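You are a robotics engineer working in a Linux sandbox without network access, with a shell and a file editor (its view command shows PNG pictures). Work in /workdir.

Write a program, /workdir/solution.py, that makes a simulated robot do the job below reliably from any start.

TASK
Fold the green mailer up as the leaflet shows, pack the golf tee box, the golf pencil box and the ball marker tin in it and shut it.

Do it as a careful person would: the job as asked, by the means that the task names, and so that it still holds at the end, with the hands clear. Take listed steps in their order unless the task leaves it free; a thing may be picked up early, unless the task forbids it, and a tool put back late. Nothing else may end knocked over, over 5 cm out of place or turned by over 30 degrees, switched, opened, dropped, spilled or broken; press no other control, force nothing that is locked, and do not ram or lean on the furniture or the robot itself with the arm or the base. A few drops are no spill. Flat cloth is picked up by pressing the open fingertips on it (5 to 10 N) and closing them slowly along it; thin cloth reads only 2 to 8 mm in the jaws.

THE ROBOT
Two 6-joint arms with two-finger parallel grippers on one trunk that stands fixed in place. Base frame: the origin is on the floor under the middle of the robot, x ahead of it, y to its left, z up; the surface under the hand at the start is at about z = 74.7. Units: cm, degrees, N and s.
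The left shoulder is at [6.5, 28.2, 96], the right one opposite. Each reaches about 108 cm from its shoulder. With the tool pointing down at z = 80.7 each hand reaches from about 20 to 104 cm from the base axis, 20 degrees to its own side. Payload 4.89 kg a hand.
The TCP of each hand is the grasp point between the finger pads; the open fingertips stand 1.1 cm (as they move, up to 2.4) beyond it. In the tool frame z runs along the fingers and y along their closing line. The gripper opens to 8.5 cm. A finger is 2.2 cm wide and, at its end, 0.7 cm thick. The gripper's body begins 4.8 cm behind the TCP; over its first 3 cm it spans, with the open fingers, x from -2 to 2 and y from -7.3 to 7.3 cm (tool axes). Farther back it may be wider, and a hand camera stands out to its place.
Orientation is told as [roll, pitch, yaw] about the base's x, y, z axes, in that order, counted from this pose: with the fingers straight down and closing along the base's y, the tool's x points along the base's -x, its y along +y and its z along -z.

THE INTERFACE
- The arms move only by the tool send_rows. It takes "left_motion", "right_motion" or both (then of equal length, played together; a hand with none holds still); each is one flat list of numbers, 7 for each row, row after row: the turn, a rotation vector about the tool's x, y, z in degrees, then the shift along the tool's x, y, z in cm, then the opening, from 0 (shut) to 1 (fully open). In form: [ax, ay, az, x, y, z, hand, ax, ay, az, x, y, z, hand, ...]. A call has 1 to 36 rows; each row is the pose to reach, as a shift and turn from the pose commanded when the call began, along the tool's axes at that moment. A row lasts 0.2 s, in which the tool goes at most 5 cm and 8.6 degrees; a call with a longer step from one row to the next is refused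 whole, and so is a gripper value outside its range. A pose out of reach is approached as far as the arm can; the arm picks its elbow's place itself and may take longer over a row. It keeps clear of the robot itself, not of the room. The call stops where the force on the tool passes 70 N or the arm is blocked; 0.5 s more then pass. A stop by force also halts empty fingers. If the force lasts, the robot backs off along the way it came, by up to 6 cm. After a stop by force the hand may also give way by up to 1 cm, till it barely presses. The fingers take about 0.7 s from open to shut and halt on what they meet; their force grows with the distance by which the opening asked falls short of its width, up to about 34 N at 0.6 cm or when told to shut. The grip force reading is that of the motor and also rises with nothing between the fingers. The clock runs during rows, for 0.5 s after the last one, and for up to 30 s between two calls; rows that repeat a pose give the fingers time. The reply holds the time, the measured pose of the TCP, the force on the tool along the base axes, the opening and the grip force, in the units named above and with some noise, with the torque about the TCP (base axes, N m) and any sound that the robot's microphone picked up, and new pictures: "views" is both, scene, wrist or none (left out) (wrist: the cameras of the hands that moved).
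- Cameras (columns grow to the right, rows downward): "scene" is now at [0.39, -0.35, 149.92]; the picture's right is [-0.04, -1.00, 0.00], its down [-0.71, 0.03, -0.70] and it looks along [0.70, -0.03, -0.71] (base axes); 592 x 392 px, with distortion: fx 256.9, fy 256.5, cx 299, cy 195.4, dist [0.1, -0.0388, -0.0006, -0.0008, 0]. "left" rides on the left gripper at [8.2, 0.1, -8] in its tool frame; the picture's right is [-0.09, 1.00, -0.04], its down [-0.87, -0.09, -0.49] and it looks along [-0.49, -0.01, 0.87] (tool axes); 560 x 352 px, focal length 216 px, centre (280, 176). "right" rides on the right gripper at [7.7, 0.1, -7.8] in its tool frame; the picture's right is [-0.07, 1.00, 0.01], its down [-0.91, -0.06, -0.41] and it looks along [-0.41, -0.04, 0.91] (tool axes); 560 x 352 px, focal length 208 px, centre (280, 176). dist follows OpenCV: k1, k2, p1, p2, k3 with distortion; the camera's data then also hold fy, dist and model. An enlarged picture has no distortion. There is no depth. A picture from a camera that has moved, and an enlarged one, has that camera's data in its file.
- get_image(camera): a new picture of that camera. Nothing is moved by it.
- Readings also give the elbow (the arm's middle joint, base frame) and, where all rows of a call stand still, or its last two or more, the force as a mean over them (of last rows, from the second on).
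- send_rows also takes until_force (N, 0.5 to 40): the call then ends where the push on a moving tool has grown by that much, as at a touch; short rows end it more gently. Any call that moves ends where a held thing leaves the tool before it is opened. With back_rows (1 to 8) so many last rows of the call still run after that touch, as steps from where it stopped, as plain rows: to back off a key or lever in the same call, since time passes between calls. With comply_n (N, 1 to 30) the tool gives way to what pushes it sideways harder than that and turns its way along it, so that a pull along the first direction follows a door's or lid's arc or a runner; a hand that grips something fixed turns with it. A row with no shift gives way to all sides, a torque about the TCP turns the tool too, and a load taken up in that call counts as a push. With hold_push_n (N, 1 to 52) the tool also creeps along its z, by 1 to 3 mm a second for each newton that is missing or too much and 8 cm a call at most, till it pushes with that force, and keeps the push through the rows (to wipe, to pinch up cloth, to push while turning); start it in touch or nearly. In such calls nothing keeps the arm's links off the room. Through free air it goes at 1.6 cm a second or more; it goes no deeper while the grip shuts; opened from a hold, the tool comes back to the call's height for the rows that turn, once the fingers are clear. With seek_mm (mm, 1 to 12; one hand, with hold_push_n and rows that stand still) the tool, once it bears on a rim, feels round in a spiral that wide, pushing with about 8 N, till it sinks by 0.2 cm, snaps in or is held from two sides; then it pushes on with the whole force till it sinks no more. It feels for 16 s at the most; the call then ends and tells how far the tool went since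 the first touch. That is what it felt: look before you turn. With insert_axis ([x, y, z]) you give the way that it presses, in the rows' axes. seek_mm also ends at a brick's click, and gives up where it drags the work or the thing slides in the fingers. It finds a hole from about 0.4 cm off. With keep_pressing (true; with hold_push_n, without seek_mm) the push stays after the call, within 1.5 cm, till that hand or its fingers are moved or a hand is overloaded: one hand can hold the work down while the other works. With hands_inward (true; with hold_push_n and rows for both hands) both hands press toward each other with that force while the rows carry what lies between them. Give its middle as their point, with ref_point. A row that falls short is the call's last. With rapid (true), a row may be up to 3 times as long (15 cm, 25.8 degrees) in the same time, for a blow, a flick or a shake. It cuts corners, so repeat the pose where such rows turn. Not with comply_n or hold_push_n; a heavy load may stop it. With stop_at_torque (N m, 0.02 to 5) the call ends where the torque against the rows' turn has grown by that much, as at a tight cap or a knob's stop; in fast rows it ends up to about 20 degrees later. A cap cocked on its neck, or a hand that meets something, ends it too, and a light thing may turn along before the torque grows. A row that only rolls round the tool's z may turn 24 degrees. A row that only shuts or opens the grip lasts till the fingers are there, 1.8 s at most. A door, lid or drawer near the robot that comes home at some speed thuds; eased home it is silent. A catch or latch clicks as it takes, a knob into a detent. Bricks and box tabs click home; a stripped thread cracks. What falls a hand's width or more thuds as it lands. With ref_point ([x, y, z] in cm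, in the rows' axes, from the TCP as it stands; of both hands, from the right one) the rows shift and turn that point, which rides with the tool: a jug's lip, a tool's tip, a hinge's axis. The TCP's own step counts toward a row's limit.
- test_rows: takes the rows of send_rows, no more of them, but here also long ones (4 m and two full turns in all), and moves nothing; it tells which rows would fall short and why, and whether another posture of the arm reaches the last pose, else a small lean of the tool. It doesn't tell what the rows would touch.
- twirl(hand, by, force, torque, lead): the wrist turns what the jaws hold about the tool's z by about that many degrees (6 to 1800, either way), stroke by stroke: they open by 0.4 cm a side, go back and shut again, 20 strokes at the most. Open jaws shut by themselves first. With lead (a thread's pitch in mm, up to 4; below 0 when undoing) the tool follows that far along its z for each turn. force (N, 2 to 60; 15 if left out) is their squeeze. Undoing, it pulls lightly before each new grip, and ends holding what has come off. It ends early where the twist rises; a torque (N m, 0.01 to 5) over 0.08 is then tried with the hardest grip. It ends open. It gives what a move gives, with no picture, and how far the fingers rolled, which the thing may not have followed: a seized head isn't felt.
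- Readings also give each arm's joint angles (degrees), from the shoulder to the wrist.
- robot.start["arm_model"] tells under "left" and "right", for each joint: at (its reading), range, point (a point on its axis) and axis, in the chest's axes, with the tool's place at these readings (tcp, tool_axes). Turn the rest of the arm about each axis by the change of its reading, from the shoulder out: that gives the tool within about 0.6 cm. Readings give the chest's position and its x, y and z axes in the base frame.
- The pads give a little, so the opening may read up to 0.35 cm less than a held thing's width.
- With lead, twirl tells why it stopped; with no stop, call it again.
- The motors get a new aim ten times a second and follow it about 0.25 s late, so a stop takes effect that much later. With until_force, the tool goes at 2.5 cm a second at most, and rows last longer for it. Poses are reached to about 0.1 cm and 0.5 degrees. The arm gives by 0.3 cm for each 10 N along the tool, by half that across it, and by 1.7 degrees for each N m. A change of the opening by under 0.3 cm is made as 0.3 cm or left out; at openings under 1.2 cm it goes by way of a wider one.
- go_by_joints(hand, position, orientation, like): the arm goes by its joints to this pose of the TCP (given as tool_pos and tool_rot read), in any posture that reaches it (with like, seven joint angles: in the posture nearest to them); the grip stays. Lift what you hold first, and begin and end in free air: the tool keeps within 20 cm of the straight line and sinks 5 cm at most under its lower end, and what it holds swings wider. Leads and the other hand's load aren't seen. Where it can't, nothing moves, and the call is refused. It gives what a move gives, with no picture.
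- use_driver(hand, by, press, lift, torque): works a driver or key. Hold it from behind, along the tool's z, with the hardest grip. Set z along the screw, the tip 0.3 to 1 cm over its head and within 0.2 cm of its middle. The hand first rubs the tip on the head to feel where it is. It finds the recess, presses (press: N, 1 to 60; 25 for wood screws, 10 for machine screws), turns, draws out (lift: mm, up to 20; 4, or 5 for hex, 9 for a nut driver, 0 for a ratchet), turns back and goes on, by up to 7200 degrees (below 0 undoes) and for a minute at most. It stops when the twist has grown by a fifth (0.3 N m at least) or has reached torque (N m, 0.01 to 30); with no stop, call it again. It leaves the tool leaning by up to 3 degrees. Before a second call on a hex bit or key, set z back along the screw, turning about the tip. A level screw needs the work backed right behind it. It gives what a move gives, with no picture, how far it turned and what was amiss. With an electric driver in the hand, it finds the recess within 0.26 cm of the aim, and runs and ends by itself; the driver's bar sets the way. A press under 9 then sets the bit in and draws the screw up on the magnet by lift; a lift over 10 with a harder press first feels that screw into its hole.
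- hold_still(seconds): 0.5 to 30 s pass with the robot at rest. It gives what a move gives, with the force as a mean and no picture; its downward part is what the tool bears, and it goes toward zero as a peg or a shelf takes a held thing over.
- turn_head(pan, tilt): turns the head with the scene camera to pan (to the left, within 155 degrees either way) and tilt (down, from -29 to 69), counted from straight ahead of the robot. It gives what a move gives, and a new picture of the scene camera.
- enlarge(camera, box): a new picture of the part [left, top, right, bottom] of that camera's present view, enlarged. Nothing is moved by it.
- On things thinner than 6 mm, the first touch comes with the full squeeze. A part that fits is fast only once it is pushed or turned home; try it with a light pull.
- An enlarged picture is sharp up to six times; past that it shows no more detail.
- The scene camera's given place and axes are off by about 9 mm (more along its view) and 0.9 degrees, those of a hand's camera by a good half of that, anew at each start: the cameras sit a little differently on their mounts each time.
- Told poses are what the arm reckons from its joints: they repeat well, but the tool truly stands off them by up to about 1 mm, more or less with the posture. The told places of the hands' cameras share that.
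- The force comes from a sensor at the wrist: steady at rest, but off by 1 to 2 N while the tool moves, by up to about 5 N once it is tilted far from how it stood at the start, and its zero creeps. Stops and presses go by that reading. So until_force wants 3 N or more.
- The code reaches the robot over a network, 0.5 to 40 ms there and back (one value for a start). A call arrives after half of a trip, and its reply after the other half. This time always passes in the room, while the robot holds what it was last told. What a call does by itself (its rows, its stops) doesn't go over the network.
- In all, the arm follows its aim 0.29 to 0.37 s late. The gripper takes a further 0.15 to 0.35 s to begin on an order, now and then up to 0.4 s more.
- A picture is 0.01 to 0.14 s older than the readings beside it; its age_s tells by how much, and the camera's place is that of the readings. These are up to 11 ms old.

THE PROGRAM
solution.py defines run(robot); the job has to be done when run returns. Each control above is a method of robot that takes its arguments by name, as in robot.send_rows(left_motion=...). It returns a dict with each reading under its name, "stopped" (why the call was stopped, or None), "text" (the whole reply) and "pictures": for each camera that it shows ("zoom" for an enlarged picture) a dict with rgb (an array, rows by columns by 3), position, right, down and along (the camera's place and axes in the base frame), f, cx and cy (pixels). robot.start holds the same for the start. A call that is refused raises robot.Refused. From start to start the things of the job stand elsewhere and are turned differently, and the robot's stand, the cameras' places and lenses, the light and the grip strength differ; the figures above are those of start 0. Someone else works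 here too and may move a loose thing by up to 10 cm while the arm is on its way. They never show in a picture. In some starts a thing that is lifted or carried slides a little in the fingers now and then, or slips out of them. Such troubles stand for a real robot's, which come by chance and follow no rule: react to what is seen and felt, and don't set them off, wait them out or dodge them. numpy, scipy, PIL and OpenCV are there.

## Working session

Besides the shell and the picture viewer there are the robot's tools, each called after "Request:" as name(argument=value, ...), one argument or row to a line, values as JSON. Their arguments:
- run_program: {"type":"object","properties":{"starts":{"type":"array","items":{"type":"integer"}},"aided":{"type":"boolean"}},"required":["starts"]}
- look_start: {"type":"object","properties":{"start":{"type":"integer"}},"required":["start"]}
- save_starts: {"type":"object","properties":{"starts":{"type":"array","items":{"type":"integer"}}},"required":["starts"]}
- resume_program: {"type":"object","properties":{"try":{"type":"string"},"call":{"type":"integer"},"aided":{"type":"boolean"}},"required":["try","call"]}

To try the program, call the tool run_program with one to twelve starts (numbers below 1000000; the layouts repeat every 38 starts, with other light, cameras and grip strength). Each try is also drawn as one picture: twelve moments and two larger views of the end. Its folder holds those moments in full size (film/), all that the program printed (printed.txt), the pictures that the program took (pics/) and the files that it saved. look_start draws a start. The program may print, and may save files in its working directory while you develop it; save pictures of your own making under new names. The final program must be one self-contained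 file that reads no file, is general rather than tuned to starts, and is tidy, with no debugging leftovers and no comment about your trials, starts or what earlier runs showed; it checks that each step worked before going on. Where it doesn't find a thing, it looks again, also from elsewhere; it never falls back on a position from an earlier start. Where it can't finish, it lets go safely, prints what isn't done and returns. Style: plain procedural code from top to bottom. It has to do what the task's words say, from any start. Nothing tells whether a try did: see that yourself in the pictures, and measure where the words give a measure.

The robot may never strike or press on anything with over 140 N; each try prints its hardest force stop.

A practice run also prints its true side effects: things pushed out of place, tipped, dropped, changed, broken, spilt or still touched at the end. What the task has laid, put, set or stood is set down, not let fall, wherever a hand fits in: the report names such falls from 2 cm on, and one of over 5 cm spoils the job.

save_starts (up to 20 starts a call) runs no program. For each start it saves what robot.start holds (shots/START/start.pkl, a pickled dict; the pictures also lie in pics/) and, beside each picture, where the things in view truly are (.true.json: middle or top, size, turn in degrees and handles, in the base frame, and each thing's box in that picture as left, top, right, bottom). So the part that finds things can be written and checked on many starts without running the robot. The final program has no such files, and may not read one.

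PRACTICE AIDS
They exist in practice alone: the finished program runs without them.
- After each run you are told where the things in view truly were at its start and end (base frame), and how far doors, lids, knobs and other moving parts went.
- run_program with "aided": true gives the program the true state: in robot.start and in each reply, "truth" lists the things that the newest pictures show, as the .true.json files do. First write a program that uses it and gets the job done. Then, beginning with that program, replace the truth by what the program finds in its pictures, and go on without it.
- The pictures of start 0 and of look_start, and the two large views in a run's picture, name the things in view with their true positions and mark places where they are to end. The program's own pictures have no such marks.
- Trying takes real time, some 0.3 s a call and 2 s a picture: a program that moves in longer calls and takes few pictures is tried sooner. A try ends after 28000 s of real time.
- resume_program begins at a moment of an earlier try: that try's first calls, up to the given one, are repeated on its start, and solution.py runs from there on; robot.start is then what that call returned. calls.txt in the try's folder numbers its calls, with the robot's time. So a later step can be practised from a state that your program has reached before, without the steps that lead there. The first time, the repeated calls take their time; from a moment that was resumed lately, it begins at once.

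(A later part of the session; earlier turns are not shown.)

```bash
cd /workdir && cat src/c_place.py src/d_fold.py
```

```text
# ---------------------------------------------------------------- sliding the blank into reach

# For each stage of the work: the (x, y, yaw) that suits the arms best, its leeway,
# the outline that card and hands need on the table, and the points that must lie on the table.
STAGES = {
    'walls': ((62, 19, -90), (8, 4, 5),
              [(14, -13), (24, -5), (26, 0), (24, 5), (14, 7), (14, 21), (7, 31), (-7, 31), (-24, 25), (-24, -5), (-14, -13)],
              [(-9, -6), (9, -6), (1, -14), (4, -14)]),
    'sides': ((60, 17, -88), (6, 6, 5),
              [(25, -11), (25, 11), (18, 15), (-30, 13), (-36, -2), (-25, -11)],
              [(-12, -7), (12, -7)]),
    'lid': ((60, 12, -90), (6, 5, 5),
            [(15, -11), (19, 15), (-28, 12), (-28, -9)],
            [(-9, -7), (9, -7)])}


def signed_distance(mask):
    mask = mask.astype(np.uint8)
    return cv2.distanceTransform(mask, cv2.DIST_L2, 5) - cv2.distanceTransform(1 - mask, cv2.DIST_L2, 5)


def map_table(view):
    """For each cell of the table grid: how far it lies inside the table's edge and from other things."""
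    grid = table_grid()
    red, green, blue = cv2.split(np.log(resample(view, view['rgb'], grid).astype(np.float32) + 10))
    colour = np.dstack([red - blue, green - (red + blue) / 2, green])
    from_blank = -signed_distance(footprint(model, grid))
    wood = np.median(colour[(from_blank > 2) & (from_blank < 8)], axis=0)
    warmth, hue, light = cv2.split(colour - wood)
    bare = (warmth > -0.06 - 0.25 * abs(wood[0])) & (np.abs(hue) < 0.08 + 0.3 * abs(wood[1])) | (from_blank < 1.5)
    top = cv2.morphologyEx((bare & (light > -0.2) | (from_blank < 0)).astype(np.uint8), cv2.MORPH_OPEN, np.ones((5, 5)))
    _, labels = cv2.connectedComponents(top | (from_blank < 2.5))
    patch = (labels == labels.flat[from_blank.argmin()]) & (top > 0) & (from_blank > 2.5)
    table = np.zeros(top.shape, np.uint8)
    cv2.fillConvexPoly(table, cv2.convexHull(cv2.findNonZero((patch | (from_blank < -2)).astype(np.uint8))), 1)
    inside = signed_distance(table)
    things = cv2.morphologyEx((~bare & (inside > 2)).astype(np.uint8), cv2.MORPH_OPEN, np.ones((3, 3)))
    return inside, signed_distance(things == 0)


def carried(points, places):
    """Where points of the blank lie in the base frame for each (x, y, yaw) of places."""
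    places = np.asarray(places, float)[..., None, :]
    c, s = cos_sin(places[..., 2])
    u, v = np.asarray(points, float).T
    return np.stack([places[..., 0] + c * u - s * v, places[..., 1] + s * u + c * v], -1)


def shortfall(field, points, places, wanted):
    """By how much the least value of a table map under these points of the blank stays below wanted."""
    cells = np.clip(np.round(carried(points, places) - table_grid()[0, 0, :2]).astype(int), 0, np.subtract(field.shape, 1))
    return np.maximum(0, wanted - field[cells[..., 0], cells[..., 1]].min(-1))


def place_cost(stage, places):
    """How ill each (x, y, yaw) suits a stage of the work: for the arms, the other things and the table's edge."""
    best, leeway, room, footing = STAGES[stage]
    inside, clearance = state['map']
    offset = np.array(places, float) - best
    offset[..., 2] -= 0.4 * offset[..., 0]
    border = np.linspace(room, np.roll(room, 1, 0), 8).reshape(-1, 2)
    return (((offset / leeway) ** 2).sum(-1) + 2 * shortfall(clearance, border, places, 3) ** 2
            + 3 * shortfall(inside, footing, places, 3) ** 2)


def choose_place(stage):
    places = np.mgrid[43:77, 0:37, -104:-75:2].reshape(3, -1).T.astype(float)
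    cost = place_cost(stage, places)
    if stage != 'walls':
        outline = to_mailer(card_corners()[:, ::2].reshape(-1, 3))
        for way in np.linspace([model[key] for key in PLACE], places, 6)[1:-1]:
            cost += shortfall(state['map'][1], np.unique(outline[outline[:, 2] < 3, :2].round(), axis=0), way, 1.5) ** 2
    return places[cost.argmin()]


def plan_slide(goal, inside, clearance):
    """Places through which the blank goes to the goal, turning by 45 degrees at most between two."""
    start = np.array([model[key] for key in PLACE])
    vias = start + np.mgrid[-16:17:4, -16:17:4, 0:1.1:0.25].reshape(3, -1).T * [1, 1, goal[2] - start[2]]
    vias[:, :2] += (goal - start)[:2] / 2
    ways = np.concatenate([np.linspace(start, vias, 8)[1:], np.linspace(vias, goal, 8)[1:]])
    cost = (shortfall(clearance, PIECES[:, 0, :2], ways, 2) ** 2 + shortfall(inside, [(0, 0)], ways, 9) ** 2).sum(0)
    via = vias[(cost + (((vias - (start + goal) / 2) / [8, 8, 30]) ** 2).sum(1)).argmin()]
    stops = [start, goal] if np.allclose(via, (start + goal) / 2) else [start, via, goal]
    return [place for a, b in zip(stops, stops[1:]) for place in np.linspace(a, b, int(abs(b[2] - a[2]) / 45) + 2)[1:]]


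def choose_corners(way, inside, clearance):
    """Fingertip places in two opposite inner corners of the outline that stay side by side on this way."""
    pairs = [[(-11.7, 13.5), (11.7, 13.5)]]
    for u, v in ((14.28, 6.88), (11.7, 13.5), (8.45, 24.4)):
        pairs += [[(-14.28, -6.88), (u, v)], [(-u, v), (14.28, -6.88)]]

    def cost(pair):
        left, right = carried(pair, way).transpose(1, 0, 2)
        stretch = max(np.linalg.norm(left - [6, 42], axis=1).max(), np.linalg.norm(right - [6, -42], axis=1).max())
        return (max(0, 24 - (left - right)[:, 1].min()) + 2 * max(0, stretch - 86) + 0.1 * np.abs(left - right)[:, 0].max()
                + max(0, 36 - left[:, 0].min())
                + 3 * shortfall(inside, pair, way[0], 5) + 3 * shortfall(clearance, pair, way[0], 6))

    return np.array(min(pairs, key=cost))


def slide_to(goal, inside, clearance):
    """Two fingertips touch the table, which tells its height, close in on the blank and slide it."""
    def between(place, z, gap):
        axes = turn_z(place[2]) @ aim(180)
        return {hand: [(np.array([*spot, model['z'] + z + tip_length(0)]), axes, 0)]
                for hand, spot in zip(HANDS, carried(corners + outward * gap, place))}

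    def follow_on(*stops, **options):
        move({hand: [between(*stop)[hand][0] for stop in stops] for hand in HANDS}, **options)

    before = np.array([model[key] for key in PLACE])
    corners = choose_corners(np.linspace(before, goal, 12), inside, clearance)
    outward = np.sign(corners) * [(1.3, 0.2) if abs(v - 13.5) < 1 else (0.8, 0.8) for _, v in corners]
    follow_on((before, 19, 2))
    wait(0.5)
    views = [take_picture(hand) for hand in HANDS]
    model.update(fit(views, follow(views, model), PLACE + ['z']))
    compare('hover', views)  #DBG
    start = np.array([model[key] for key in PLACE])
    follow_on((start, 10, 2), (start, 3.5, 2))
    heights = []
    for hand in HANDS:
        if move({hand: between(start, -2, 2)[hand]}, step=0.25, until_force=4):
            heights.append(fingertip(hand)[2])
    if not heights:
        raise RuntimeError('the fingers did not reach the table')
    model['z'] += min(heights)
    show('touch %s z %.2f %s' % (np.round(heights, 2), model['z'], corners.tolist()))  #DBG
    follow_on((start, 0.03, 2), (start, 0.03, 0), (start, 0.03, 0), step=0.5)
    show('caged')  #DBG
    follow_on(*[(place, 0.03, 0) for place in np.linspace(start, goal, 12)], step=0.8)
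    model.update(zip(PLACE, goal))
    show('slid')  #DBG
    follow_on((goal, 0.03, 1), (goal, 1, 1), (goal, 16, 1))


def place_blank():
    inside, clearance = state['map'] = map_table(find_blank())
    goal = choose_place('walls')
    for _ in range(4):
        show('via %s' % np.round(plan_slide(goal, inside, clearance)).tolist())  #DBG
        for place in plan_slide(goal, inside, clearance):
            slide_to(place, inside, clearance)
        find_blank()
        if np.all(np.abs([model[key] for key in PLACE] - goal) < (4, 4, 6)):
            break
    calibrate()
    state['map'] = map_table(state['lens']['scene'])


# ---------------------------------------------------------------- holding the mailer

def press_on(hand, spot, tool, push):
    """Hold the mailer down with the shut fingers."""
    tip = spot + UP * tip_reach(tool, UP)
    go(hand, pose(tip - tool[:, 2] * 14, tool))
    if go(hand, pose(tip + UP * 0.6, tool), until_force=15):
        raise RuntimeError('something is in the way of the holding hand')
    zero, goal = force(hand), tip - UP * push * 0.035
    for _ in range(3):
        go(hand, pose(goal, tool), step=0.4)
        error = force(hand) - zero - UP * push
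        if np.abs(error).max() < 3:
            break
        goal = goal + np.clip(error / [45, 45, 22], -0.6, 0.6)
    show('press %s' % (fingertip(hand) - tip))  #DBG
    if abs(fingertip(hand)[2] - tip[2]) > 0.6:
        raise RuntimeError('the holding hand missed the card')
    state['pressed'] = tip, tool


def lift_off(hand):
    tip, tool = state['pressed']
    go(hand, *[pose(tip + UP * z, tool) for z in (-0.6, 0, 0.6)], pose(tip - tool[:, 2] * 14, tool))


def on_front_wall(hand, u=4.4, width=0, wall=90, up=0, roll=0):
    """The hand pinching the front wall; roll tips the whole blank about its edge on the hand's side."""
    sign = SIDE[hand]
    tilt, tip_over, pivot = turn_x(90 - wall), turn_y(sign * roll), np.array([sign * 24, 0, 0])
    tip = [sign * u, -5.65, CARD / 2 + up] + tilt @ (UP * 4.3)
    tool = aim(180 + 90 * sign, OUTWARD[hand], np.interp(u, (2.6, 4.4), (4, 12)))
    return pose(pivot + tip_over @ (tip - pivot), tip_over @ tilt @ tool, width)


def pinch_front_wall(hand, u=4.4):
    wall = np.clip(model['front wall'], 60, 100)
    go(hand, pose([SIDE[hand] * 10, -13, 20], aim(180 + 90 * SIDE[hand]), 4), on_front_wall(hand, u, 4, wall, 6), step=3)
    if go(hand, on_front_wall(hand, u, 4, wall), until_force=8):
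        raise RuntimeError('the fingers did not get over the front wall')
    go(hand, *[on_front_wall(hand, u, width, wall) for width in (2.5, 1.3, 0, 0, 0)])
    show('pinched')  #DBG
    if not 0.1 < opening(hand) < 0.7:
        raise RuntimeError('the front wall is not between the fingers')
    return wall


def release_front_wall(hand, u=4.4, wall=90):
    go(hand, *[on_front_wall(hand, u, width, wall) for width in (0, 2, 4)], on_front_wall(hand, u, 4, wall, 6),
       pose([SIDE[hand] * 8, -12, 17], aim(180 + 90 * SIDE[hand]), 4), step=3)


def drag_to(goal):
    """Slide the mailer over the table by its front wall."""
    hand = 'left' if model['y'] + goal[1] > 30 and model['x'] + goal[0] > 110 else 'right'
    wall = pinch_front_wall(hand, 2.6)
    path = []
    for place in np.linspace([model[key] for key in PLACE], goal, 6):
        model.update(zip(PLACE, place))
        path.append(on_front_wall(hand, 2.6, wall=wall))
    go(hand, *path, step=1)
    show('dragged')  #DBG
    release_front_wall(hand, 2.6, wall)


def against(point, normal, tool, gap=0):
    """Shut fingers touching a panel at this point of its mid-plane, to push it along the normal."""
    return pose(point - normal * (CARD / 2 + gap + tip_reach(tool, normal)), tool)


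def finger_against(point, normal, tool, width, gap=0):
    """The same for one finger of the open hand."""
    back = CARD / 2 + gap + tip_reach(tool, normal, (1.1, 0.21))
    return pose(point - normal * back, tool, width, (0, width / 2 + 0.21, 0))


# ---------------------------------------------------------------- folding the tray

def hook_front_edge(push):
    """One pad presses on the front wall's edge, lifts it by friction and rolls in underneath."""
    upright = aim(270)

    def at(depth, z, yaw=4, roll=-2, lean=2, corner=1.1, rise=0):
        tool = turn_x(lean) @ turn_z(-yaw) @ turn_y(roll) @ upright
        v = -5.65 + depth - np.sqrt(7.27 ** 2 - min(z, 4) ** 2)
        return pose([3.6 - corner, v, z], tool, OPEN, upright.T @ [-corner, -OPEN / 2, rise])

    go('right', at(-2, 8), at(-1, 1.5), at(-0.8, 0.6))
    zero = force('right')
    for z in (-0.1, -0.25, -0.4):
        go('right', at(-0.8, z), step=0.3)
        load = (force('right') - zero)[2]
        if load > 1:
            break
    z += (load - 0.7) / 22
    for depth in push / 25 + 0.2 * np.arange(5):
        go('right', at(depth, z), step=0.3)
        load = (zero - force('right'))[1]
        if load > push / 2:
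            break
    else:
        raise RuntimeError("the finger did not meet the front wall's edge")
    depth += (push - load) / 22
    show('hook z %.2f d %.2f f %.1f' % (z, depth, load))  #DBG
    go('right', at(depth + 0.04, z + 0.45, 4, 3), at(depth + 0.08, z + 0.9, 4, 18),
       at(depth + 0.1, z + 1.0, -4, 18, 6, -1.1, 0.7), at(depth + 0.12, z + 1.3, -4, 8, 25, -1.1, 0.7),
       at(depth + 0.22, z + 1.5, -3, 0, 48, -1.1, 0.7), at(depth + 0.08, z + 2.2, 0, 0, 48, -1.1, 1.8),
       step=0.4, spin=4)


def fold_front_wall(attempt):
    def push(angle):
        c, s = cos_sin(angle)
        r = np.interp(angle, (25, 60), (5.8, 5.3))
        tool = turn_x(np.interp(angle, (25, 120), (48, 5))) @ turn_y(np.interp(angle, (25, 70), (0, 14))) @ aim(270)
        return finger_against([3.6, -5.65 - r * c, CARD / 2 + r * s], np.array([0, s, c]), tool,
                              np.interp(angle, (30, 100), (OPEN, 4.5)), np.interp(angle, (25, 50), (0.6, 0)))

    press_on('left', [-2.5, 2.5, CARD], aim(135, 135, 22), 30)
    confirm_place('right')
    if model['front wall'] < 22:
        hook_front_edge((7, 8.5, 6)[attempt % 3])
    else:
        go('right', pose([3.6, -19, 8], turn_x(48) @ aim(270), OPEN))
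    go('right', *[push(angle) for angle in range(25, 146, 10)], push(148), step=1)
    show('over')  #DBG
    wait(10)
    go('right', *[push(angle) for angle in range(135, 54, -10)], pose([5, -8, 15], aim(270, 0, 14), 8), step=2)
    lift_off('left')
    model['front wall'] = 78


def fold_back_wall(attempt):
    def jaw(u, z, width=OPEN):
        return pose([u, 26.5, z], aim(195, 195, 55), width, (0, width / 2, 0))

    def lever(angle, u=-5.2):
        c, s = cos_sin(angle)
        tool = aim(np.interp(angle, (0, 90), (195, 90)), np.interp(angle, (12, 60), (195, 180)), 45)
        return finger_against([u, 5.65 + 20.6 * c, CARD / 2 + 20.6 * s], np.array([0, -s, c]), tool, OPEN,
                              np.interp(angle, (0, 70), (1.5, 0)))

    def push(angle, r=20.6, u=-4.5):
        c, s = cos_sin(angle)
        toward = np.interp(angle, (12, 50), (195, 180))
        tool = turn_x(-np.interp(angle, (100, 130), (0, 12))) @ aim(toward, toward, np.interp(angle, (90, 130), (55, 30)))
        return against([u, 5.65 + r * c, CARD / 2 + r * s], np.array([0, -s, c]), tool)

    if model['back wall'] < 22:
        # Tip the blank by its front wall so that a finger gets under the tuck, then break the crease.
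        wall = pinch_front_wall('right')
        go('left', jaw(-9, 12), jaw(-8.5, 1.3))
        go('right', on_front_wall('right', wall=wall, roll=12), step=1.5)
        go('left', jaw(-4.7, 1.3), step=2)
        go('right', on_front_wall('right', wall=wall - 5), step=1.5)
        go('left', *[jaw(-4.7, 1.3, width) for width in np.linspace(8, 2, 12)])
        show('under'); snap()  #DBG
        release_front_wall('right', wall=wall - 5)
        press_on('right', [3, -0.5, CARD], aim(270, 0, 18), 20)
        go('left', *[jaw(-4.7, 1.3, width) for width in np.linspace(2.5, OPEN, 12)])
        go('left', *[lever(angle) for angle in range(12, 73, 6)], step=2)
        show('72'); snap()  #DBG
        go('left', *[lever(angle) for angle in range(66, 23, -6)], lever(24, -16), step=2.5)
        lift_off('right')
    else:
        go('left', push(24, u=-22))
    press_on('right', [14.8, 0, CARD], aim(180, 0, 42), 25)
    go('left', *[push(14, u=-11)] * 3, push(14), *[push(angle) for angle in range(20, 131, 10)], push(130, 8, -3), step=2.5)
    show('130')  #DBG
    go('left', *[push(angle, 7, -3) for angle in (140, 148, 154)], step=0.5)
    show('154'); snap()  #DBG
    wait(30)
    go('left', push(135, 7, -3), push(125, 9, -3), *[push(angle) for angle in range(125, 74, -10)], push(75, u=-20), step=2.5)
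    lift_off('right')
    model['back wall'] = 86


def fold_ears(hand, attempt):
    sign = SIDE[hand]

    def push(end, angle, gap=0, out=0):
        c, s = cos_sin(angle)
        r = np.interp(angle, (40, 90), (4.0, 3.6))
        tool = turn_z(-sign * np.interp(angle, (60, 140), (0, 12 * (end > 0)))) @ aim(180, OUTWARD[hand], 56)
        point = [sign * (8.5 + r * c + out), end * (5.65 - r * s), 1.8 + 0.6 * out]
        return against(point, np.array([-sign * s, -end * c, 0]), tool, gap)

    pinch_front_wall(OTHER[hand])
    go(OTHER[hand], on_front_wall(OTHER[hand]), on_front_wall(OTHER[hand], up=-0.3), step=0.5)
    for end, name in ((-1, hand + ' front ear'), (1, hand + ' back ear')):
        go(hand, push(end, 0, 2.5, 7), push(end, 0, 2.5))
        go(hand, *[push(end, angle) for angle in range(0, 151, 10)], step=1)
        show('ear')  #DBG
        wait(8)
        go(hand, *[push(end, angle) for angle in range(140, 49, -15)], push(end, 50, 0, 7), step=2)
        model[name] = 85
    release_front_wall(OTHER[hand])


def fold_side(hand, attempt):
    sign, holder = SIDE[hand], OTHER[hand]

    def rod(u, z):
        return pose([sign * u, -2, z], aim(180, OUTWARD[hand], 55))

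    def push(u, z, r, angle, lean, v=-2, gap=0):
        c, s = cos_sin(angle)
        return against([sign * (u + r * c), v, z + r * s], np.array([-sign * s, 0, c]), aim(180, OUTWARD[hand], lean), gap)

    def jaws(inner, outer, z, lean=0):
        return pose([sign * (inner + outer) / 2, lean * 0.15 - 0.5, z], aim(180, 270, lean), outer - inner)

    pinch_front_wall(holder)
    go(holder, on_front_wall(holder), step=0.5)
    # Tip the blank so that the fingers get under the flap, and raise the outer wall with it.
    go(hand, rod(26.5, 10), rod(26.5, 4))
    go(holder, on_front_wall(holder, roll=11), step=1.5)
    show('roll')  #DBG
    go(hand, rod(21, 4), step=2)
    go(holder, on_front_wall(holder, up=-0.3), step=1)
    go(hand, *[push(8.83, CARD / 2, 12.6, angle, np.interp(angle, (40, 90), (55, 40)), gap=np.interp(angle, (0, 40), (1.5, 0)))
               for angle in range(30, 91, 6)], step=1.5)
    show('up')  #DBG
    # Roll the inner wall over the ears, squeeze both walls together and draw the tabs into their slots.
    go(hand, *[push(8.83 - 0.43 * t, 8.1 - 0.2 * t, 4.8, 90 + 90 * t, 40 - 30 * t, 1.5 * t - 2)
               for t in np.linspace(1 / 9, 1, 9)], step=1)
    show('over')  #DBG
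    go(hand, *[jaws(3.6, outer, 8.2) for outer in [*np.linspace(4.5, 12, 10), 12, 12]])
    go(hand, *[jaws(4, 12, 6.6)] * 2, *[jaws(4.1, outer, 6) for outer in np.linspace(11.5, 9.1, 6)],
       jaws(5.3, 9.1, 4.3, 8), jaws(6.6, 9.1, 3.2, 20), step=0.4)
    show('w2.5')  #DBG
    state['clicks'] = 0
    go(hand, jaws(7.05, 9.05, 3.4, 20), jaws(7.45, 9.05, 3.7, 20), jaws(7.75, 9.05, 4, 20), *[jaws(8.49, 8.49, 4.2, 20)] * 3)
    show('w0')  #DBG
    slack = 0
    for z in (2, 1.2, 0.6, 0, -0.5, -1):
        go(hand, jaws(8.49 - slack, 8.49 + slack, z, 20), step=0.25)
        show('slide %.1f' % z)  #DBG
        heavy = np.linalg.norm(force(hand)) > 54
        if state['clicks'] >= 2 or heavy and slack:
            break
        if heavy:
            slack = 0.22
    snap()  #DBG
    go(hand, *[jaws(7.5, 9.5, 2.8, 20)] * 3, jaws(7.5, 9.5, 10, 20))
    go(hand, *[pose([sign * 8.3, 0, 8.8], aim(180, 270, 12))] * 4)
    go(hand, pose([sign * 8.3, 0, 6.6], aim(180, 270, 12)), step=0.2)
    show('top clicks %d' % state['clicks'])  #DBG
    go(hand, pose([sign * 8.3, 0, 11], aim(180, 270, 12)), step=1)
    go(hand, lookout(hand))
    release_front_wall(holder)
    if state['clicks']:
        state['locked'].update({'front wall': 90, 'back wall': 90, hand + ' wall top': 84, hand + ' inner wall': 95},
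                               **{hand + part: 89.6 for part in (' outer wall', ' front ear', ' back ear')})
        model.update(state['locked'])
```

```bash
cd /workdir && cat src/e_pack.py src/f_lid.py src/g_run.py src/z_dbg.py; cat dev/b.sh
```

```text
# ---------------------------------------------------------------- finding the golf things

TIN, TEES, PENCILS = 'ball marker tin', 'golf tee box', 'golf pencil box'
SIZES = {TIN: (5.0, 5.0, 1.7), TEES: (8.7, 4.6, 1.8), PENCILS: (9.4, 3.4, 1.6)}
WORDS = {TEES: (('GOLF', 0.08, 0.49), ('TEES', 0.535, 0.92)), PENCILS: (('GOLF', 0.08, 0.39), ('PENCILS', 0.425, 0.92))}
TRAY_FLOOR = 0.5


def top_face(name, slant):
    """A box's printed words and stripe, or the tin's outline as it looks from a camera at this slant."""
    face = np.zeros((200, 200), np.uint8)
    if name == TIN:
        foot = 100 + np.clip(slant[:2], -1.5, 1.5) * [1, -1] * 140 * SIZES[TIN][2] / SIZES[TIN][0]
        return cv2.line(face, (100, 100), (int(foot[0]), int(foot[1])), 255, 140)
    face[144:158] = 255
    for word, start, end in WORDS[name]:
        ink = cv2.putText(np.zeros((80, 400), np.uint8), word, (5, 60), cv2.FONT_HERSHEY_SIMPLEX, 2, 255, 7)
        left, top, width, height = cv2.boundingRect(ink)
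        area = face[47:93, int(200 * start):int(200 * end)]
        area[:] = cv2.resize(ink[top:top + height, left:left + width], area.shape[::-1], interpolation=cv2.INTER_AREA)
    return face


def marks(name, view, grid, cell):
    """The same kind of marks as the picture shows them on a level grid."""
    red, green, blue = cv2.split(cv2.GaussianBlur(resample(view, view['rgb'], grid).astype(np.float32), (3, 3), 0))
    window = np.ones((int(0.7 / cell) | 1,) * 2)
    if name == TIN:
        blueness = np.clip((blue - np.maximum(red, 0.85 * green)) / (blue + red + 30), 0.04, 0.14)
        return 2 * cv2.morphologyEx(blueness, cv2.MORPH_CLOSE, window)
    paper, paper_blue = (cv2.morphologyEx(channel, cv2.MORPH_CLOSE, window) for channel in (red, blue))
    yellow = (paper - paper_blue) / (paper + paper_blue + 10)
    return np.minimum((paper - red) / (paper + 20), 0.3) * (yellow > 0.08 if name == PENCILS else yellow < 0.35)


def match(name, view, middle, reach, yaws, scales, cell):
    """The best place for a thing's top near middle for each of these turns and sizes, the best one first."""
    half = reach + 6.5
    down, along = np.mgrid[-half:half:cell, -half:half:cell]
    grain = 0.012 * (np.indices(down.shape).sum(0) % 2).astype(np.float32)
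    size = np.array(SIZES[name][:2]) / (0.7 if name == TIN else 1) / cell
    sight = eye(view)[0] - middle
    full = top_face(name, sight / sight[2]).astype(np.float32)
    faces = [cv2.GaussianBlur(cv2.resize(full, tuple(np.round(size * scale).astype(int)), interpolation=cv2.INTER_AREA),
                              (0, 0), 1.3) for scale in scales]
    places = []
    for yaw in yaws:
        grid = middle + np.dstack([along, -down, 0 * down]) @ turn_z(yaw).T
        seen = cv2.GaussianBlur(marks(name, view, grid, cell), (0, 0), 1) + grain
        for face in faces:
            scores = cv2.matchTemplate(seen, face, cv2.TM_CCOEFF_NORMED)
            if name != TIN:
                words = cv2.matchTemplate(seen, face[:int(0.6 * len(face))], cv2.TM_CCOEFF_NORMED)[:len(scores)]
                stripe = cv2.matchTemplate(seen, face[int(0.5 * len(face)):], cv2.TM_CCOEFF_NORMED)[-len(scores):]
                scores = (scores + np.minimum(words, stripe)) / 2
            _, score, _, (column, row) = cv2.minMaxLoc(scores)
            top = (grid[row, column] + grid[row + face.shape[0] - 1, column + face.shape[1] - 1]) / 2
            length, width = SIZES[name][:2] * np.divide(face.shape[::-1], size)
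            places.append(dict(score=score, top=top, yaw=yaw, length=length, width=width))
    return sorted(places, key=lambda place: -place['score'])


def spot(name, view, middle, reach):
    """Search a picture for a thing whose top lies at the height of middle; None if it is not there."""
    steps = np.arange(0.9, 1.11, 0.02)
    if name == TIN:
        found = match(name, view, match(name, view, middle, reach, [0], [1], 0.16)[0]['top'], 0, [0], steps, 0.07)[0]
    else:
        guesses = match(name, view, middle, reach, range(0, 360, 6), [0.95, 1.05], 0.16)[:8]
        guesses += match(name, view, guesses[0]['top'], 4, guesses[0]['yaw'] + np.array([174, 180, 186]), [0.95, 1.05], 0.16)[:1]
        found = max((match(name, view, guess['top'], 0, guess['yaw'] + np.array([-2, 2]), steps[1::2], 0.1)[0]
                     for guess in guesses), key=lambda guess: guess['score'])
        found = match(name, view, found['top'], 0, found['yaw'] + np.arange(-3, 4, 1.5),
                      [(a, b) for a in steps for b in (0.94, 1, 1.06)], 0.07)[0]
    told(name, view['camera'], found, view)  #DBG
    return found if found['score'] > (0.78 if name == TIN else 0.6) else None


def spot_near(name, camera, middle, reach):
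    area = middle + (reach + 5) * np.array([(1, 0, 0), (-1, 0, 0), (0, 1, 0), (0, -1, 0)])
    return spot(name, zoom(camera, area, 0), middle, reach)


def spot_inside(name):
    """Look into the mailer for a thing on its floor or on top of another thing."""
    for v in (0, 1.5):
        go('right', *[pose([0, v, z], aim(180, 270, 4 + 4 * v), OPEN) for z in (16, 13 - 2 * v)])
        wait(0.5)
        view = zoom('right', to_base([(u, v, 2) for u in (-8, 8) for v in (-5.5, 5.5)]))
        for layer in (0, 1.7):
            found = spot(name, view, to_base([0, 0, CARD + layer + SIZES[name][2]]), 6)
            if found and is_inside(found):
                return found
    return None


def is_inside(found):
    return np.all(np.abs(to_mailer(found['top'])[:2]) < (8, 5.5))


def find_thing(name):
    """Look where things were last seen and all over the table, with the head and then from the hand."""
    height = model['z'] + TRAY_FLOOR + SIZES[name][2]
    last = state['seen'].get(name) or state['seen'].get(TIN)
    areas = [(*last['top'][:2], 16)] if last else []
    areas += [(62, -17, 28), (*to_base([14, 0, 0])[:2], 20), (42, -15, 18), (82, -15, 18), (62, -45, 25)]
    for camera in ('scene', 'right'):
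        for x, y, reach in areas:
            if camera == 'right':
                go('right', (np.array([x - 3, y, height + 28]), turn_z(-90) @ aim(180, 270, 25), OPEN))
                wait(0.5)
            found = spot_near(name, camera, np.array([x, y, height]), reach)
            if found and not is_inside(found):
                state['seen'][name] = found
                return found
    raise RuntimeError('the %s was not found' % name)


# ---------------------------------------------------------------- packing

GRIP_LEAN = 12   # keeps the hand clear of the upright lid


def choose_grip(name, found, attempt):
    """The heading of the wrist and the shift along the thing that leave the fingers most room."""
    def merit(grip):
        heading, shift = grip
        fingers = np.array([(shift + along, side * (found['width'] / 2 + 1.3), 0) for along in (-1.1, 0, 1.1) for side in (-1, 1)])
        fingers = found['top'] + fingers @ turn_z(model['yaw'] + heading).T
        room = [(np.abs((fingers - other['top']) @ turn_z(other['yaw']))[:, :2] - (other['length'] / 2, other['width'] / 2)).max(1).min()
                for key, other in state['seen'].items() if key != name]
        change = (0, 0, 1, -1)[attempt % 4]
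        return min(room + [0.8]) - abs(heading - 270 - 50 * change) / 300 - abs(shift - (name == PENCILS) - change) / 10

    if name == TIN:
        return max(((heading, 0) for heading in range(225, 405, 15)), key=merit)
    return max((((found['yaw'] - model['yaw'] - 45) % 180 + 225, shift) for shift in np.arange(-1.5, 2.1, 0.5)), key=merit)


def holds_thing():
    return opening('right') > max(1.2, state['right'][2] + 0.08) and state['reading']['right_grasp_force'] > 2


def pick_up(name, found, attempt):
    """Take a thing gently across its width, after a last look from close by; returns how it is held."""
    def over(z, width):
        tip = to_mailer(found['top']) + turn_z(heading) @ [shift, 0, z]
        return pose(tip, aim(heading - 90, heading, GRIP_LEAN), width)

    heading, shift = choose_grip(name, found, attempt)
    for height, reach in () if is_inside(found) else ((14, 12), (4, 5), (4, 5), (4, 5)):
        go('right', over(height, OPEN))
        wait(0.5)
        seen = spot_near(name, 'right', found['top'], reach) or spot_near(name, 'scene', found['top'], 12)
        if not seen and height < 10:
            raise RuntimeError('the %s is no longer there' % name)
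        if seen:
            moved = np.linalg.norm(seen['top'] - found['top'])
            found = state['seen'][name] = seen
            if height < 10 and moved < 1:
                heading += 0 if name == TIN else (found['yaw'] - model['yaw'] - heading + 90) % 180 - 90
                break
            heading, shift = choose_grip(name, found, attempt)
    width = max(found['width'], SIZES[name][1]) + 1.2
    go('right', *[over(max(4, fingertip('right')[2] - 3), width)] * 4, over(1.5, width))
    go('right', over(0.5 - SIZES[name][2], width), step=0.4, until_force=5)
    depth = to_mailer(found['top'])[2] - fingertip('right')[2]
    if depth < 0.6:
        raise RuntimeError('the fingers did not get down beside the %s' % name)
    # The cartons bear little, so the jaws close a millimetre more each time until they lag behind.
    for grip in np.arange(SIZES[name][1] + 0.2, SIZES[name][1] - 1, -0.1):
        go('right', *[over(-depth, grip + 0.6)] * 3, *[over(-depth, grip)] * 2)
        if opening('right') > grip + 0.21:
            break
    held = dict(width=opening('right'), grip=grip, depth=depth, shift=shift)
    show('gripped %.2f %.1fN h%.0f s%.1f' % (depth, state['reading']['right_grasp_force'], heading, shift))  #DBG
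    if not holds_thing():
        raise RuntimeError('the %s is not between the fingers' % name)
    go('right', over(1.5, grip), step=1)
    return held


def stow(name, held):
    """Set the thing down in the mailer. The tin is pushed to the right, the tees to the left, and the pencils go between."""
    def at(u, v, z, width=held['grip'], roll=0, finger=0):
        tool = turn_x(GRIP_LEAN) @ turn_y(roll) @ aim(180)
        return pose([u, v, z], tool, width, (0, -finger * width / 2, 0))

    def carry(*path, **options):
        go('right', *path, **options)
        if not holds_thing():
            raise RuntimeError('the %s slipped out of the fingers' % name)

    side = {TIN: 1, TEES: -1, PENCILS: 0}[name]
    u = side * 1.1 or np.clip(to_mailer((state['seen'][TEES]['top'] + state['seen'][TIN]['top']) / 2)[0], -1.5, 1.5)
    middle = 1.7 if name == TIN else 0
    v = middle - held['shift']
    floor = CARD + SIZES[name][2] - held['depth']
    start = fingertip('right')
    if not is_inside(state['seen'][name]):
        if start[0] > 24:
            carry(at(22, np.clip(start[1], -8, 0), start[2]), at(17, v - 1, 9.5), step=2)
        else:
            carry((state['right'][0] + UP * (9.5 - start[2]), *state['right'][1:]), step=2)
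        carry(at(u, v, 9.5), step=2)
        found = name != TIN and spot(name, take_picture('right'), to_base([u, middle, 9.7 + held['depth']]), 2)
        slid = to_mailer(found['top'])[1] - middle if found else 0
        if abs(slid) > 0.5:
            v = np.clip(v - slid, -2.2, 1.9)
    for change in (0, 0.5, -0.5):
        carry(*[at(u, v + change, min(9, fingertip('right')[2] + 0.8))] * 2, step=1)
        carry(at(u, v + change, floor - 0.4), step=0.4, until_force=4)
        z = fingertip('right')[2]
        show('down %.2f/%.2f u %.2f v %.2f' % (z, floor, u, v))  #DBG
        if z < floor + 0.9:
            break
    if z > floor + 4:
        raise RuntimeError('the %s does not go into the mailer' % name)
    v, width = v + change, held['width'] + 0.5
    go('right', *[at(u, v, z, width)] * 4)
    if side and z < floor + 0.9:
        # The inner finger pushes; the hand rolls so that the outer one rises over the thing.
        edges = np.linspace(u - side * width / 2, side * (7.35 - held['width']), 8)
        widths = [width, width, *np.linspace(width, 3.4, 6)]
        go('right', *[at(edge, middle, CARD + 0.65, w, -side * np.degrees(np.arcsin(rise / w)), -side)
                      for edge, w, rise in zip(edges, widths, [0.5, 1.1] + [1.65] * 6)], step=0.4, spin=4)
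        show('pushed')  #DBG
        u, v, width = 0, middle, 3.4
        go('right', at(u, v, 4, width, -side * 10), step=1)
    go('right', at(u, v, max(4, z), width), at(u, v, 12, width), step=1.5)


def pack(name):
    found = None
    for attempt in range(6):
        show('== pack %s %d' % (name, attempt))  #DBG
        try:
            stow(name, pick_up(name, found or find_thing(name), attempt))
            set_down = True
        except RuntimeError as trouble:
            print('pack the %s: %s' % (name, trouble))
            show('TROUBLE'); snap()  #DBG
            let_go()
            look()
            set_down = False
        found = spot_inside(name)
        look()
        if found:
            state['seen'][name] = found
            u, v, _ = to_mailer(found['top'])
            askew = 0 if name == TIN else abs((found['yaw'] - model['yaw']) % 180 - 90)
            if set_down or attempt > 3 or abs(u) > 1.8 or abs(v) > 2.3 or askew > 15:
                return
    raise RuntimeError('could not pack the ' + name)


# ---------------------------------------------------------------- the lid

def fold_wing(hand, attempt):
    sign, holder = SIDE[hand], OTHER[hand]

    def push(angle, gap=0, out=0):
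        c, s = cos_sin(angle)
        tool = turn_z(-sign * np.interp(angle, (60, 140), (0, 15))) @ aim(180, OUTWARD[hand], 56)
        return against([sign * (7.7 + 4.8 * c + out), 5.65 - 4.8 * s, 13.2], np.array([-sign * s, -c, 0]), tool, gap)

    pinch_front_wall(holder, 2.6)
    go(holder, on_front_wall(holder, 2.6, up=-0.4))
    go(hand, push(0, -6, 7), push(0, 2.5, 7), push(0, 2.5))
    go(hand, *[push(angle) for angle in range(0, 151, 10)], push(157 + 8 * attempt), step=1)
    show('wing')  #DBG
    wait(10)
    go(hand, *[push(angle) for angle in range(150, 59, -15)], push(60, 0, 7), step=2)
    release_front_wall(holder, 2.6)
    model[hand + ' wing'] = 88


def on_tuck(lid, tuck, r, out=0):
    """The point r from the tuck's crease and out from its mid-plane, at these fold angles."""
    (c1, s1), (c2, s2) = cos_sin(lid), cos_sin(lid + tuck)
    return np.array([1, 5.65 - 10.97 * s1 - r * s2 + out * c2, 7.43 + 10.97 * c1 + r * c2 + out * s2])


def hold_by_the_rim():
    press_on('right', [8.48, 0, 7.6], aim(180, 0, 45), 22)


def fold_tuck(attempt):
    def grip(lid, tuck, width=0, r=3.5):
        return pose(on_tuck(lid, tuck, r), turn_x(lid + tuck) @ aim(90), width)

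    lid, tuck = model['lid'], model['tuck']
    hold_by_the_rim()
    go('left', pose([-10, 0, 31], aim(90), 5), grip(lid, tuck, 5, 10), grip(lid, tuck, 5), step=3)
    go('left', *[grip(lid, tuck, width) for width in (3, 1.5, 0, 0, 0)])
    if not 0.1 < opening('left') < 0.7:
        raise RuntimeError('the tuck is not between the fingers')
    go('left', *[grip(*angles) for angles in np.linspace((lid, tuck), (-10, 96), 24)], step=1)
    show('tuck')  #DBG
    wait(10)
    go('left', *[grip(*angles) for angles in np.linspace((-10, 96), (0, 46), 11)],
       *[grip(0, 46, width) for width in (1.3, 2, 4, 4)], grip(0, 46, 4, 11), step=2)
    lift_off('right')
    model.update(lid=0, tuck=45)


def shut_lid(attempt):
    def astride(lid, tuck, r, width=None):
        """Open jaws over the tuck's crease: the front finger on the tuck, the back one on the lid."""
        front = on_tuck(lid, tuck, r, CARD / 2)
        c, s = cos_sin(lid)
        width = width or 5.65 + (CARD / 2 - (front[2] - 7.43) * s) / c - front[1]
        return pose(front + [0, width / 2, max(0, 0.42 / np.tan(np.radians(lid + tuck)))], aim(90), width)

    def back_finger(v, z, width=OPEN):
        return pose([1, v - width / 2, z], aim(90), width)

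    hold_by_the_rim()
    go('left', pose([-10, 0, 31], aim(90), 6.3), pose([1, 3, 29], aim(90), 6.3), astride(0, 30, 5.3, 6.3), step=2)
    go('left', *[astride(tuck / 20, tuck, 5.3, 6.3) for tuck in range(35, 111, 5)], step=1)
    go('left', *[astride(lid, np.interp(lid, (59, 71), (116, 107)), np.interp(lid, (8, 53, 71), (5.3, 3.8, 2.4)))
                 for lid in range(8, 72, 3)], step=0.6)
    show('tucked'); snap()  #DBG
    if go('left', back_finger(1.7, 8.9, 7.8), back_finger(1.7, 8.9), back_finger(0, 9), back_finger(-2, 8.5),
          back_finger(-3.5, 8), step=0.5, until_force=20):
        raise RuntimeError('the lid is blocked')
    go('left', back_finger(-3.5, 7.1), step=0.2)
    show('shut')  #DBG
    wait(10)
    go('left', back_finger(-3.5, 13), step=1.5)
    lift_off('right')
    model.update(lid=90, tuck=90)


# ---------------------------------------------------------------- the job

def let_go():
    """Set down what is held, open the fingers a little and draw both hands back and up."""
    for hand in HANDS:
        try:
            if hand == 'right' and holds_thing():
                go(hand, (state[hand][0] - UP * fingertip(hand)[2], *state[hand][1:]), step=0.4, until_force=4)
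            position, axes = measured(hand)
            width = min(OPEN, opening(hand) + 1.2)
            clear = position - axes[:, 2] * np.clip(model['z'] + 28 - position[2], 1, 14)
            go(hand, *[(position + UP * 0.2, axes, width)] * 4, (clear, axes, width), step=2)
        except (RuntimeError, state['robot'].Refused) as trouble:
            print('The %s hand could not draw back: %s' % (hand, trouble))


def work(name, action, is_done, folds=(), tries=4):
    """Carry out one step and look at the result, again if need be."""
    for attempt in range(tries):
        show('== %s %d' % (name, attempt))  #DBG
        try:
            action(attempt)
        except RuntimeError as trouble:
            print('%s: %s' % (name, trouble))
            show('TROUBLE'); snap()  #DBG
            let_go()
        look(*folds)
        if is_done():
            return
    raise RuntimeError('could not ' + name)


def make_room(stage):
    """Move the mailer to where the next steps suit the arms and clear the other things."""
    goal = choose_place(stage)

    def is_there():
        return place_cost(stage, [model[key] for key in PLACE]) < place_cost(stage, goal) + 1

    if not is_there():
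        work('move the mailer', lambda attempt: drag_to(goal),
             lambda: is_there() or np.hypot(model['x'] - goal[0], model['y'] - goal[1]) < 1.5)


def fold_tray():
    work('raise the front wall', fold_front_wall, lambda: model['front wall'] > 64, ['front wall'], 6)
    work('raise the back wall', fold_back_wall, lambda: model['back wall'] > 77, ['back wall'])
    make_room('sides')
    for hand in HANDS:
        ears = [hand + ' front ear', hand + ' back ear']
        work('fold the %s ears' % hand, lambda attempt: fold_ears(hand, attempt),
             lambda: min(model[ear] for ear in ears) > 62, ears)
    for hand in ('right', 'left'):
        work('lock the %s side' % hand, lambda attempt: fold_side(hand, attempt), lambda: hand + ' inner wall' in state['locked'], (), 1)
    make_room('lid')


def close_mailer():
    for hand in HANDS:
        work('fold the %s wing' % hand, lambda attempt: fold_wing(hand, attempt), lambda: model[hand + ' wing'] > 76, [hand + ' wing'])
    work('fold the tuck', fold_tuck, lambda: model['tuck'] > 33, ['tuck'])
    work('shut the lid', shut_lid, lambda: model['lid'] > 85, ['lid', 'tuck'], 1)


def run(robot):
    state.clear()
    state.update(robot=robot, reading=robot.start, clicks=0, lens={}, locked={}, seen={})
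    model.clear()
    model.update({key: 0.0 for key in [*PANELS, *PLACE]}, z=75.0)
    for hand in HANDS:
        state[hand] = (*measured(hand), min(OPEN, opening(hand)))
        state['lens'][hand] = dict(robot.start['pictures'][hand], camera=hand, hand=measured(hand))
    spy()  #DBG
    try:
        place_blank()
        fold_tray()
        for name in SIZES:
            find_thing(name)
        for name in SIZES:
            pack(name)
        close_mailer()
    except (RuntimeError, robot.Refused) as trouble:
        let_go()
        print('Not finished: %s' % trouble)

# ---- debugging
import pickle, builtins
np.set_printoptions(precision=2, suppress=True, linewidth=200)
D = dict(calls=0, T={}, fresh=[], n=0)
def print(*a):
    with open('log.txt', 'a') as f: f.write(' '.join(' '.join(str(x) for x in a).split()) + '\n')
def note(r):
    tr = r.get('truth') or []
    for t in tr: D['T'][t['name'].replace('green mailer ', '').replace('lid wing', 'wing').replace(' flap', '')] = dict(t, at=D['calls'])
    for l in r.get('text', '').split('\n'):
        if 'heard' in l or 'short' in l: print('  >>#%d' % D['calls'], l[:230])
    if r.get('stopped') and 'held thing' not in r['stopped'] and D.get('warn', 1): print('  STOP#%d' % D['calls'], r['stopped'][:90])
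class Spy:
    def __init__(s, r): s.r = r; s.Refused = r.Refused
    def __getattr__(s, k):
        def f(**a):
            r = getattr(s.r, k)(**a); D['calls'] += 1; D['warn'] = a.get('until_force', 99) > 5; note(r); return r
        return f
def spy(): note(state['robot'].start); state['robot'] = Spy(state['robot']); D['z'] = D['T'].get('green mailer', {}).get('foot_top_z', [0])[0]
def short(n): return ''.join(w[0] for w in n.split()).upper()
def fresh(): return {k: t for k, t in D['T'].items() if t['at'] > D['calls']-3}
def show(tag):
    s = '%s #%d' % (tag, D['calls'])
    if tag.startswith('=='): D['phase'] = tag[3:-2]
    else:
        for h in HANDS: s += ' %s%.2f F%s' % (h[0].upper(), opening(h), ','.join('%.0f' % x for x in force(h)))
        m = D['T'].get('green mailer')
        if m: s += ' M%s,%.0f t%s' % (','.join('%.1f' % x for x in to_mailer(m['centre'])[:2]), m['yaw']-model['yaw'], m['tilt'])
        s += ' ' + ' '.join('%s=%.0f' % (short(n), t['now']) for n, t in fresh().items() if t['at'] == D['calls'] and abs(t.get('now', 0)) > 2.5 and (abs(t['now']-90) > 5.5 or n in ('lid', 'tuck')))
    print(s)
def compare(tag, views):
    m = D['T'].get('green mailer'); T = fresh()
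    s = '%s #%d t%.0f at %s ag %.2f' % (tag, D['calls'], state['reading']['time'], ','.join('%.1f' % model[k] for k in PLACE), agreement(views, model))
    if m: s += ' err %s,%.1f z%.2f' % (','.join('%.2f' % x for x in to_mailer(m['centre'])[:2]), m['yaw']-model['yaw'], D['z']-model['z'])
    for n in PANELS:
        t = T.get(n, {}).get('now', model[n])
        if abs(t-model[n]) > 4 or 5 < abs(t) < 85 or t > 95: s += ' %s=%.0f' % (short(n), model[n]) + ('/%.0f' % t if n in T else '')
    print(s); pickle.dump((dict(model), {k: v for k, v in state.items() if k not in ('robot', 'reading')}, D['calls'], D['z']), open('st%03d.pkl' % D['calls'], 'wb'))
    ims = []
    for v in views:
        im = v['rgb'].copy(); d = draw(v, model, im.shape[1::-1]); im[cv2.Canny((d*127+128).astype('u1'), 100, 200) > 0] = (255, 0, 255); k = 350/im.shape[0]
        ims.append(cv2.resize(im, (int(im.shape[1]*k), 350), interpolation=cv2.INTER_AREA))
    cv2.imwrite('fit%03d.jpg' % D['calls'], np.hstack(ims)[..., ::-1])
def keep(tag, views, *a):
    pickle.dump(([{k: x for k, x in v.items() if k not in ('green', 'known', 'tint')} for v in views], dict(model), a, fresh(), {k: v for k, v in state.items() if 'tint' in k}), open('%s%03d.pkl' % (tag, D['calls']), 'wb'))
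def snap(): zoom('scene', to_base([(-20, -10, 0), (20, -10, 0), (-20, 10, 15), (20, 10, 15)]), 0)
def restore(robot, path):
    m, s, D['calls'], z = pickle.load(open(path, 'rb')); model.update(m); state.update(s, robot=robot, reading=robot.start); spy(); D['z'] = z; wait(.5)
def told(name, tag, f, view):
    t = D['T'].get(name); s = ' %s #%d %.2f at %s %.0f LW %.1f,%.1f' % (tag, D['calls'], f['score'], to_mailer(f['top'])[:2], (f['yaw']-model['yaw']) % 180, f['length'], f['width'])
    if t: s += ' err %s %.0f true %s age %d' % (to_mailer([*t['centre'][:2], t['foot_top_z'][1]])-to_mailer(f['top']), (t['yaw']-f['yaw']+90) % 180-90 if name != TIN else 0, t['size'][:2], D['calls']-t['at']) + (' tilt %s' % t['tilt'] if t['tilt'] else '')
    print(s); im = view['rgb'].copy()
    q = f['top'] + np.array([(-1, -1, 0), (1, -1, 0), (1, 1, 0), (-1, 1, 0)])*[f['length']/2, f['width']/2, 0] @ turn_z(f['yaw']).T
    cv2.polylines(im, [project(view, q).astype('i4')], True, (255, 0, 255)); cv2.imwrite('it%03d.jpg' % D['calls'], im[..., ::-1]); keep('it', [view], name, t, f)
_rows = in_rows
def in_rows(paths, step, spin):
    r = _rows(paths, step, spin)
    with open('rows.pkl', 'ab') as f: pickle.dump((D.get('phase'), {h: [(to_mailer(p), turn_z(-model['yaw']) @ a, w) for p, a, w in r[h]] for h in r}), f)
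    return r
#!/bin/bash
cd /workdir/src; cat [a-g]_*.py z_dbg.py "$@" > ../solution.py; python3 -m py_compile ../solution.py
```

```bash
cd /workdir; ls dev runs | head -100
```

```text
dev:
b.sh
chk.py
e1.py
e2.py
e3.py
e4.py
e5.py
feas.py
feas2.py
fits.py
geom.py
last.sh
lib0.py
lib1.py
lid.py
logs.sh
mk.sh
r1.py
r2.py
r3.py
rect.py
sheet.py
steps.py
sum.py
sweep.py
t1.py
t2.py
t3.py
t4.py
t5.py
t6.py
t7.py
top.py
util.py

runs:
002_start0
003_start19
004_start19
005_start19
006_start19
007_start19
008_start19
009_start2
010_start2
011_start2
012_start19
013_start2
014_start2
015_start2
016_start2
017_start2
018_start2
019_start2
020_start2
021_start2
022_start2
023_start2
024_start2
025_start2
026_start2
027_start2
028_start2
029_start2
030_start0
031_start1
031_start15
031_start16
031_start17
032_start0
032_start1
032_start7
033_start1
034_start1
034_start10
034_start15
034_start17
034_start3
034_start4
034_start7
034_start9
```

```bash
cd /workdir && cat dev/sum.py dev/r3.py dev/feas2.py dev/fits.py dev/sheet.py dev/logs.sh
```

```text
import sys, glob, re
for d in sorted(glob.glob('/workdir/runs/%s*' % sys.argv[1]), key=lambda d: int(d.split('start')[1])):
    L = open(d+'/log.txt').read().split('\n'); print('###', d[14:], open(d+'/printed.txt').read()[-400:].strip())
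    for i, l in enumerate(L):
        if re.search(r'^== .* [1-9] #|TROUBLE|STOP|Not fin|^(pack|raise|fold|lock|shut|move) the|>>', l) and 'click' not in l and not re.search(r'short by 0\.\d cm and [01]\.0', l): print('  ', re.sub(r'out of reach.*\(row \d+:| \(1 is at the shoulder\)', '', l)[:150])
    print('  end:', [l for l in L if l.startswith('look')][-1][:120])
def run(robot):
    restore(robot, '/workdir/runs/032_start1/st201.pkl')
    for name in (TEES, PENCILS):
        t = D['T'][name]; take_picture('scene'); t = D['T'][name]
        top = np.array([*t['centre'][:2], t['foot_top_z'][1]]); W = t['size'][1]
        heading = (t['yaw'] - model['yaw']) % 180 + 180
        def over(z, w): return pose(to_mailer(top) + UP*z, aim(heading-90, heading, 12), w)
        go('right', over(10, W+1.3), over(2, W+1.3)); go('right', over(-1.2, W+1.3), step=.5)
        def rep(tag): r = state['reading']; print(name, W, tag, r['right_grip_width'], r['right_grasp_force'], r['stopped'])
        for w in W + np.arange(.3, -.61, -.1):
            go('right', *[over(-1.2, W+.8)]*3); go('right', *[over(-1.2, w)]*2); rep('cmd %.2f' % w)
            if state['reading']['right_grasp_force'] > 3 and w < W:
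                go('right', over(-.7, w)); take_picture('right'); print('  lifted', round(D['T'][name]['foot_top_z'][1]-top[2], 2), D['T'][name]['tilt']); rep('  up'); go('right', over(-1.2, w))
        go('right', *[over(-1.2, W+.8)]*3, over(10, W+.8))
import sys
exec(open('feas.py').read().split("if __name__")[0])
def at(u, v, z, width=0, roll=0, finger=0): return pose([u, v, z], turn_x(12) @ turn_y(roll) @ aim(180), width, (0, -finger * width / 2, 0))
for p in (at(1, 2, .8, 5), at(2.4, 2, .95, 3.4, -29, -1), at(-2.6, .2, .95, 3.4, 29, 1), at(0, 2, 12), pose([0, 0, 16], aim(180, 270, 4), OPEN)): REC.append(('pack', lookout('left'), p))
ALL = REC[:]
for g, tags in {'ears+sides': ('ears', 'side'), 'lid': ('wing', 'tuck', 'lid', 'pack')}.items():
    REC[:] = [r for r in ALL if r[0].startswith(tags)]
    for yaw in (-100, -90, -80):
        print(g, 'yaw', yaw, ' x=46..76')
        for y in (33, 26, 19, 12, 5):
            print('%2d' % y, ' '.join('%s%3.0f %-6s' % min(((k, *v) for k, v in check(x, y, yaw).items()), key=lambda e: e[1]) for x in range(46, 77, 6)))
import sys, glob
from PIL import Image, ImageDraw
run = sorted(glob.glob('/workdir/runs/%s*' % sys.argv[1].strip('-')))[-1]
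ims = [Image.open('%s/fit%03d.jpg' % (run, int(n))) for n in sys.argv[2].split(',')]
W = Image.new('RGB', (min(1500, max(i.width for i in ims)), 350*len(ims)))
for k, i in enumerate(ims): W.paste(i, (0, 350*k))
W.save('/workdir/pics/s.png')
import sys, glob, os
from PIL import Image, ImageDraw
run = sorted(glob.glob('/workdir/runs/%s*' % (sys.argv[1] if len(sys.argv) > 1 and sys.argv[1] != '-' else '')))[-1]
pat = sys.argv[2] if len(sys.argv) > 2 else 'pics/*zoom.png'
fs = sorted(glob.glob(run+'/'+pat))
if len(sys.argv) > 3: fs = eval('fs[%s]' % sys.argv[3]) if ':' in sys.argv[3] else [fs[int(i)] for i in sys.argv[3].split(',')]
w = int(sys.argv[4]) if len(sys.argv) > 4 else 520
h = int(w*0.66); nc = min(len(fs), 3 if w > 420 else 4)
if len(fs) == 4: nc = 2
W = Image.new('RGB', (nc*w, ((len(fs)+nc-1)//nc)*h))
for i, f in enumerate(fs):
    im = Image.open(f).convert('RGB'); im.thumbnail((w, h), Image.LANCZOS); ImageDraw.Draw(im).text((3, 3), os.path.basename(f), fill=(255, 0, 255))
    W.paste(im, ((i % nc)*w, (i//nc)*h))
W.save('/workdir/pics/s.png'); print(run, len(fs))
#!/bin/bash
# logs.sh N [grep pattern]
cd /workdir; for d in $(ls -d runs/* | tail -${1:-1}); do echo "### $d"; grep -E "${2:-.}" $d/log.txt; tail -6 $d/printed.txt; done
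```

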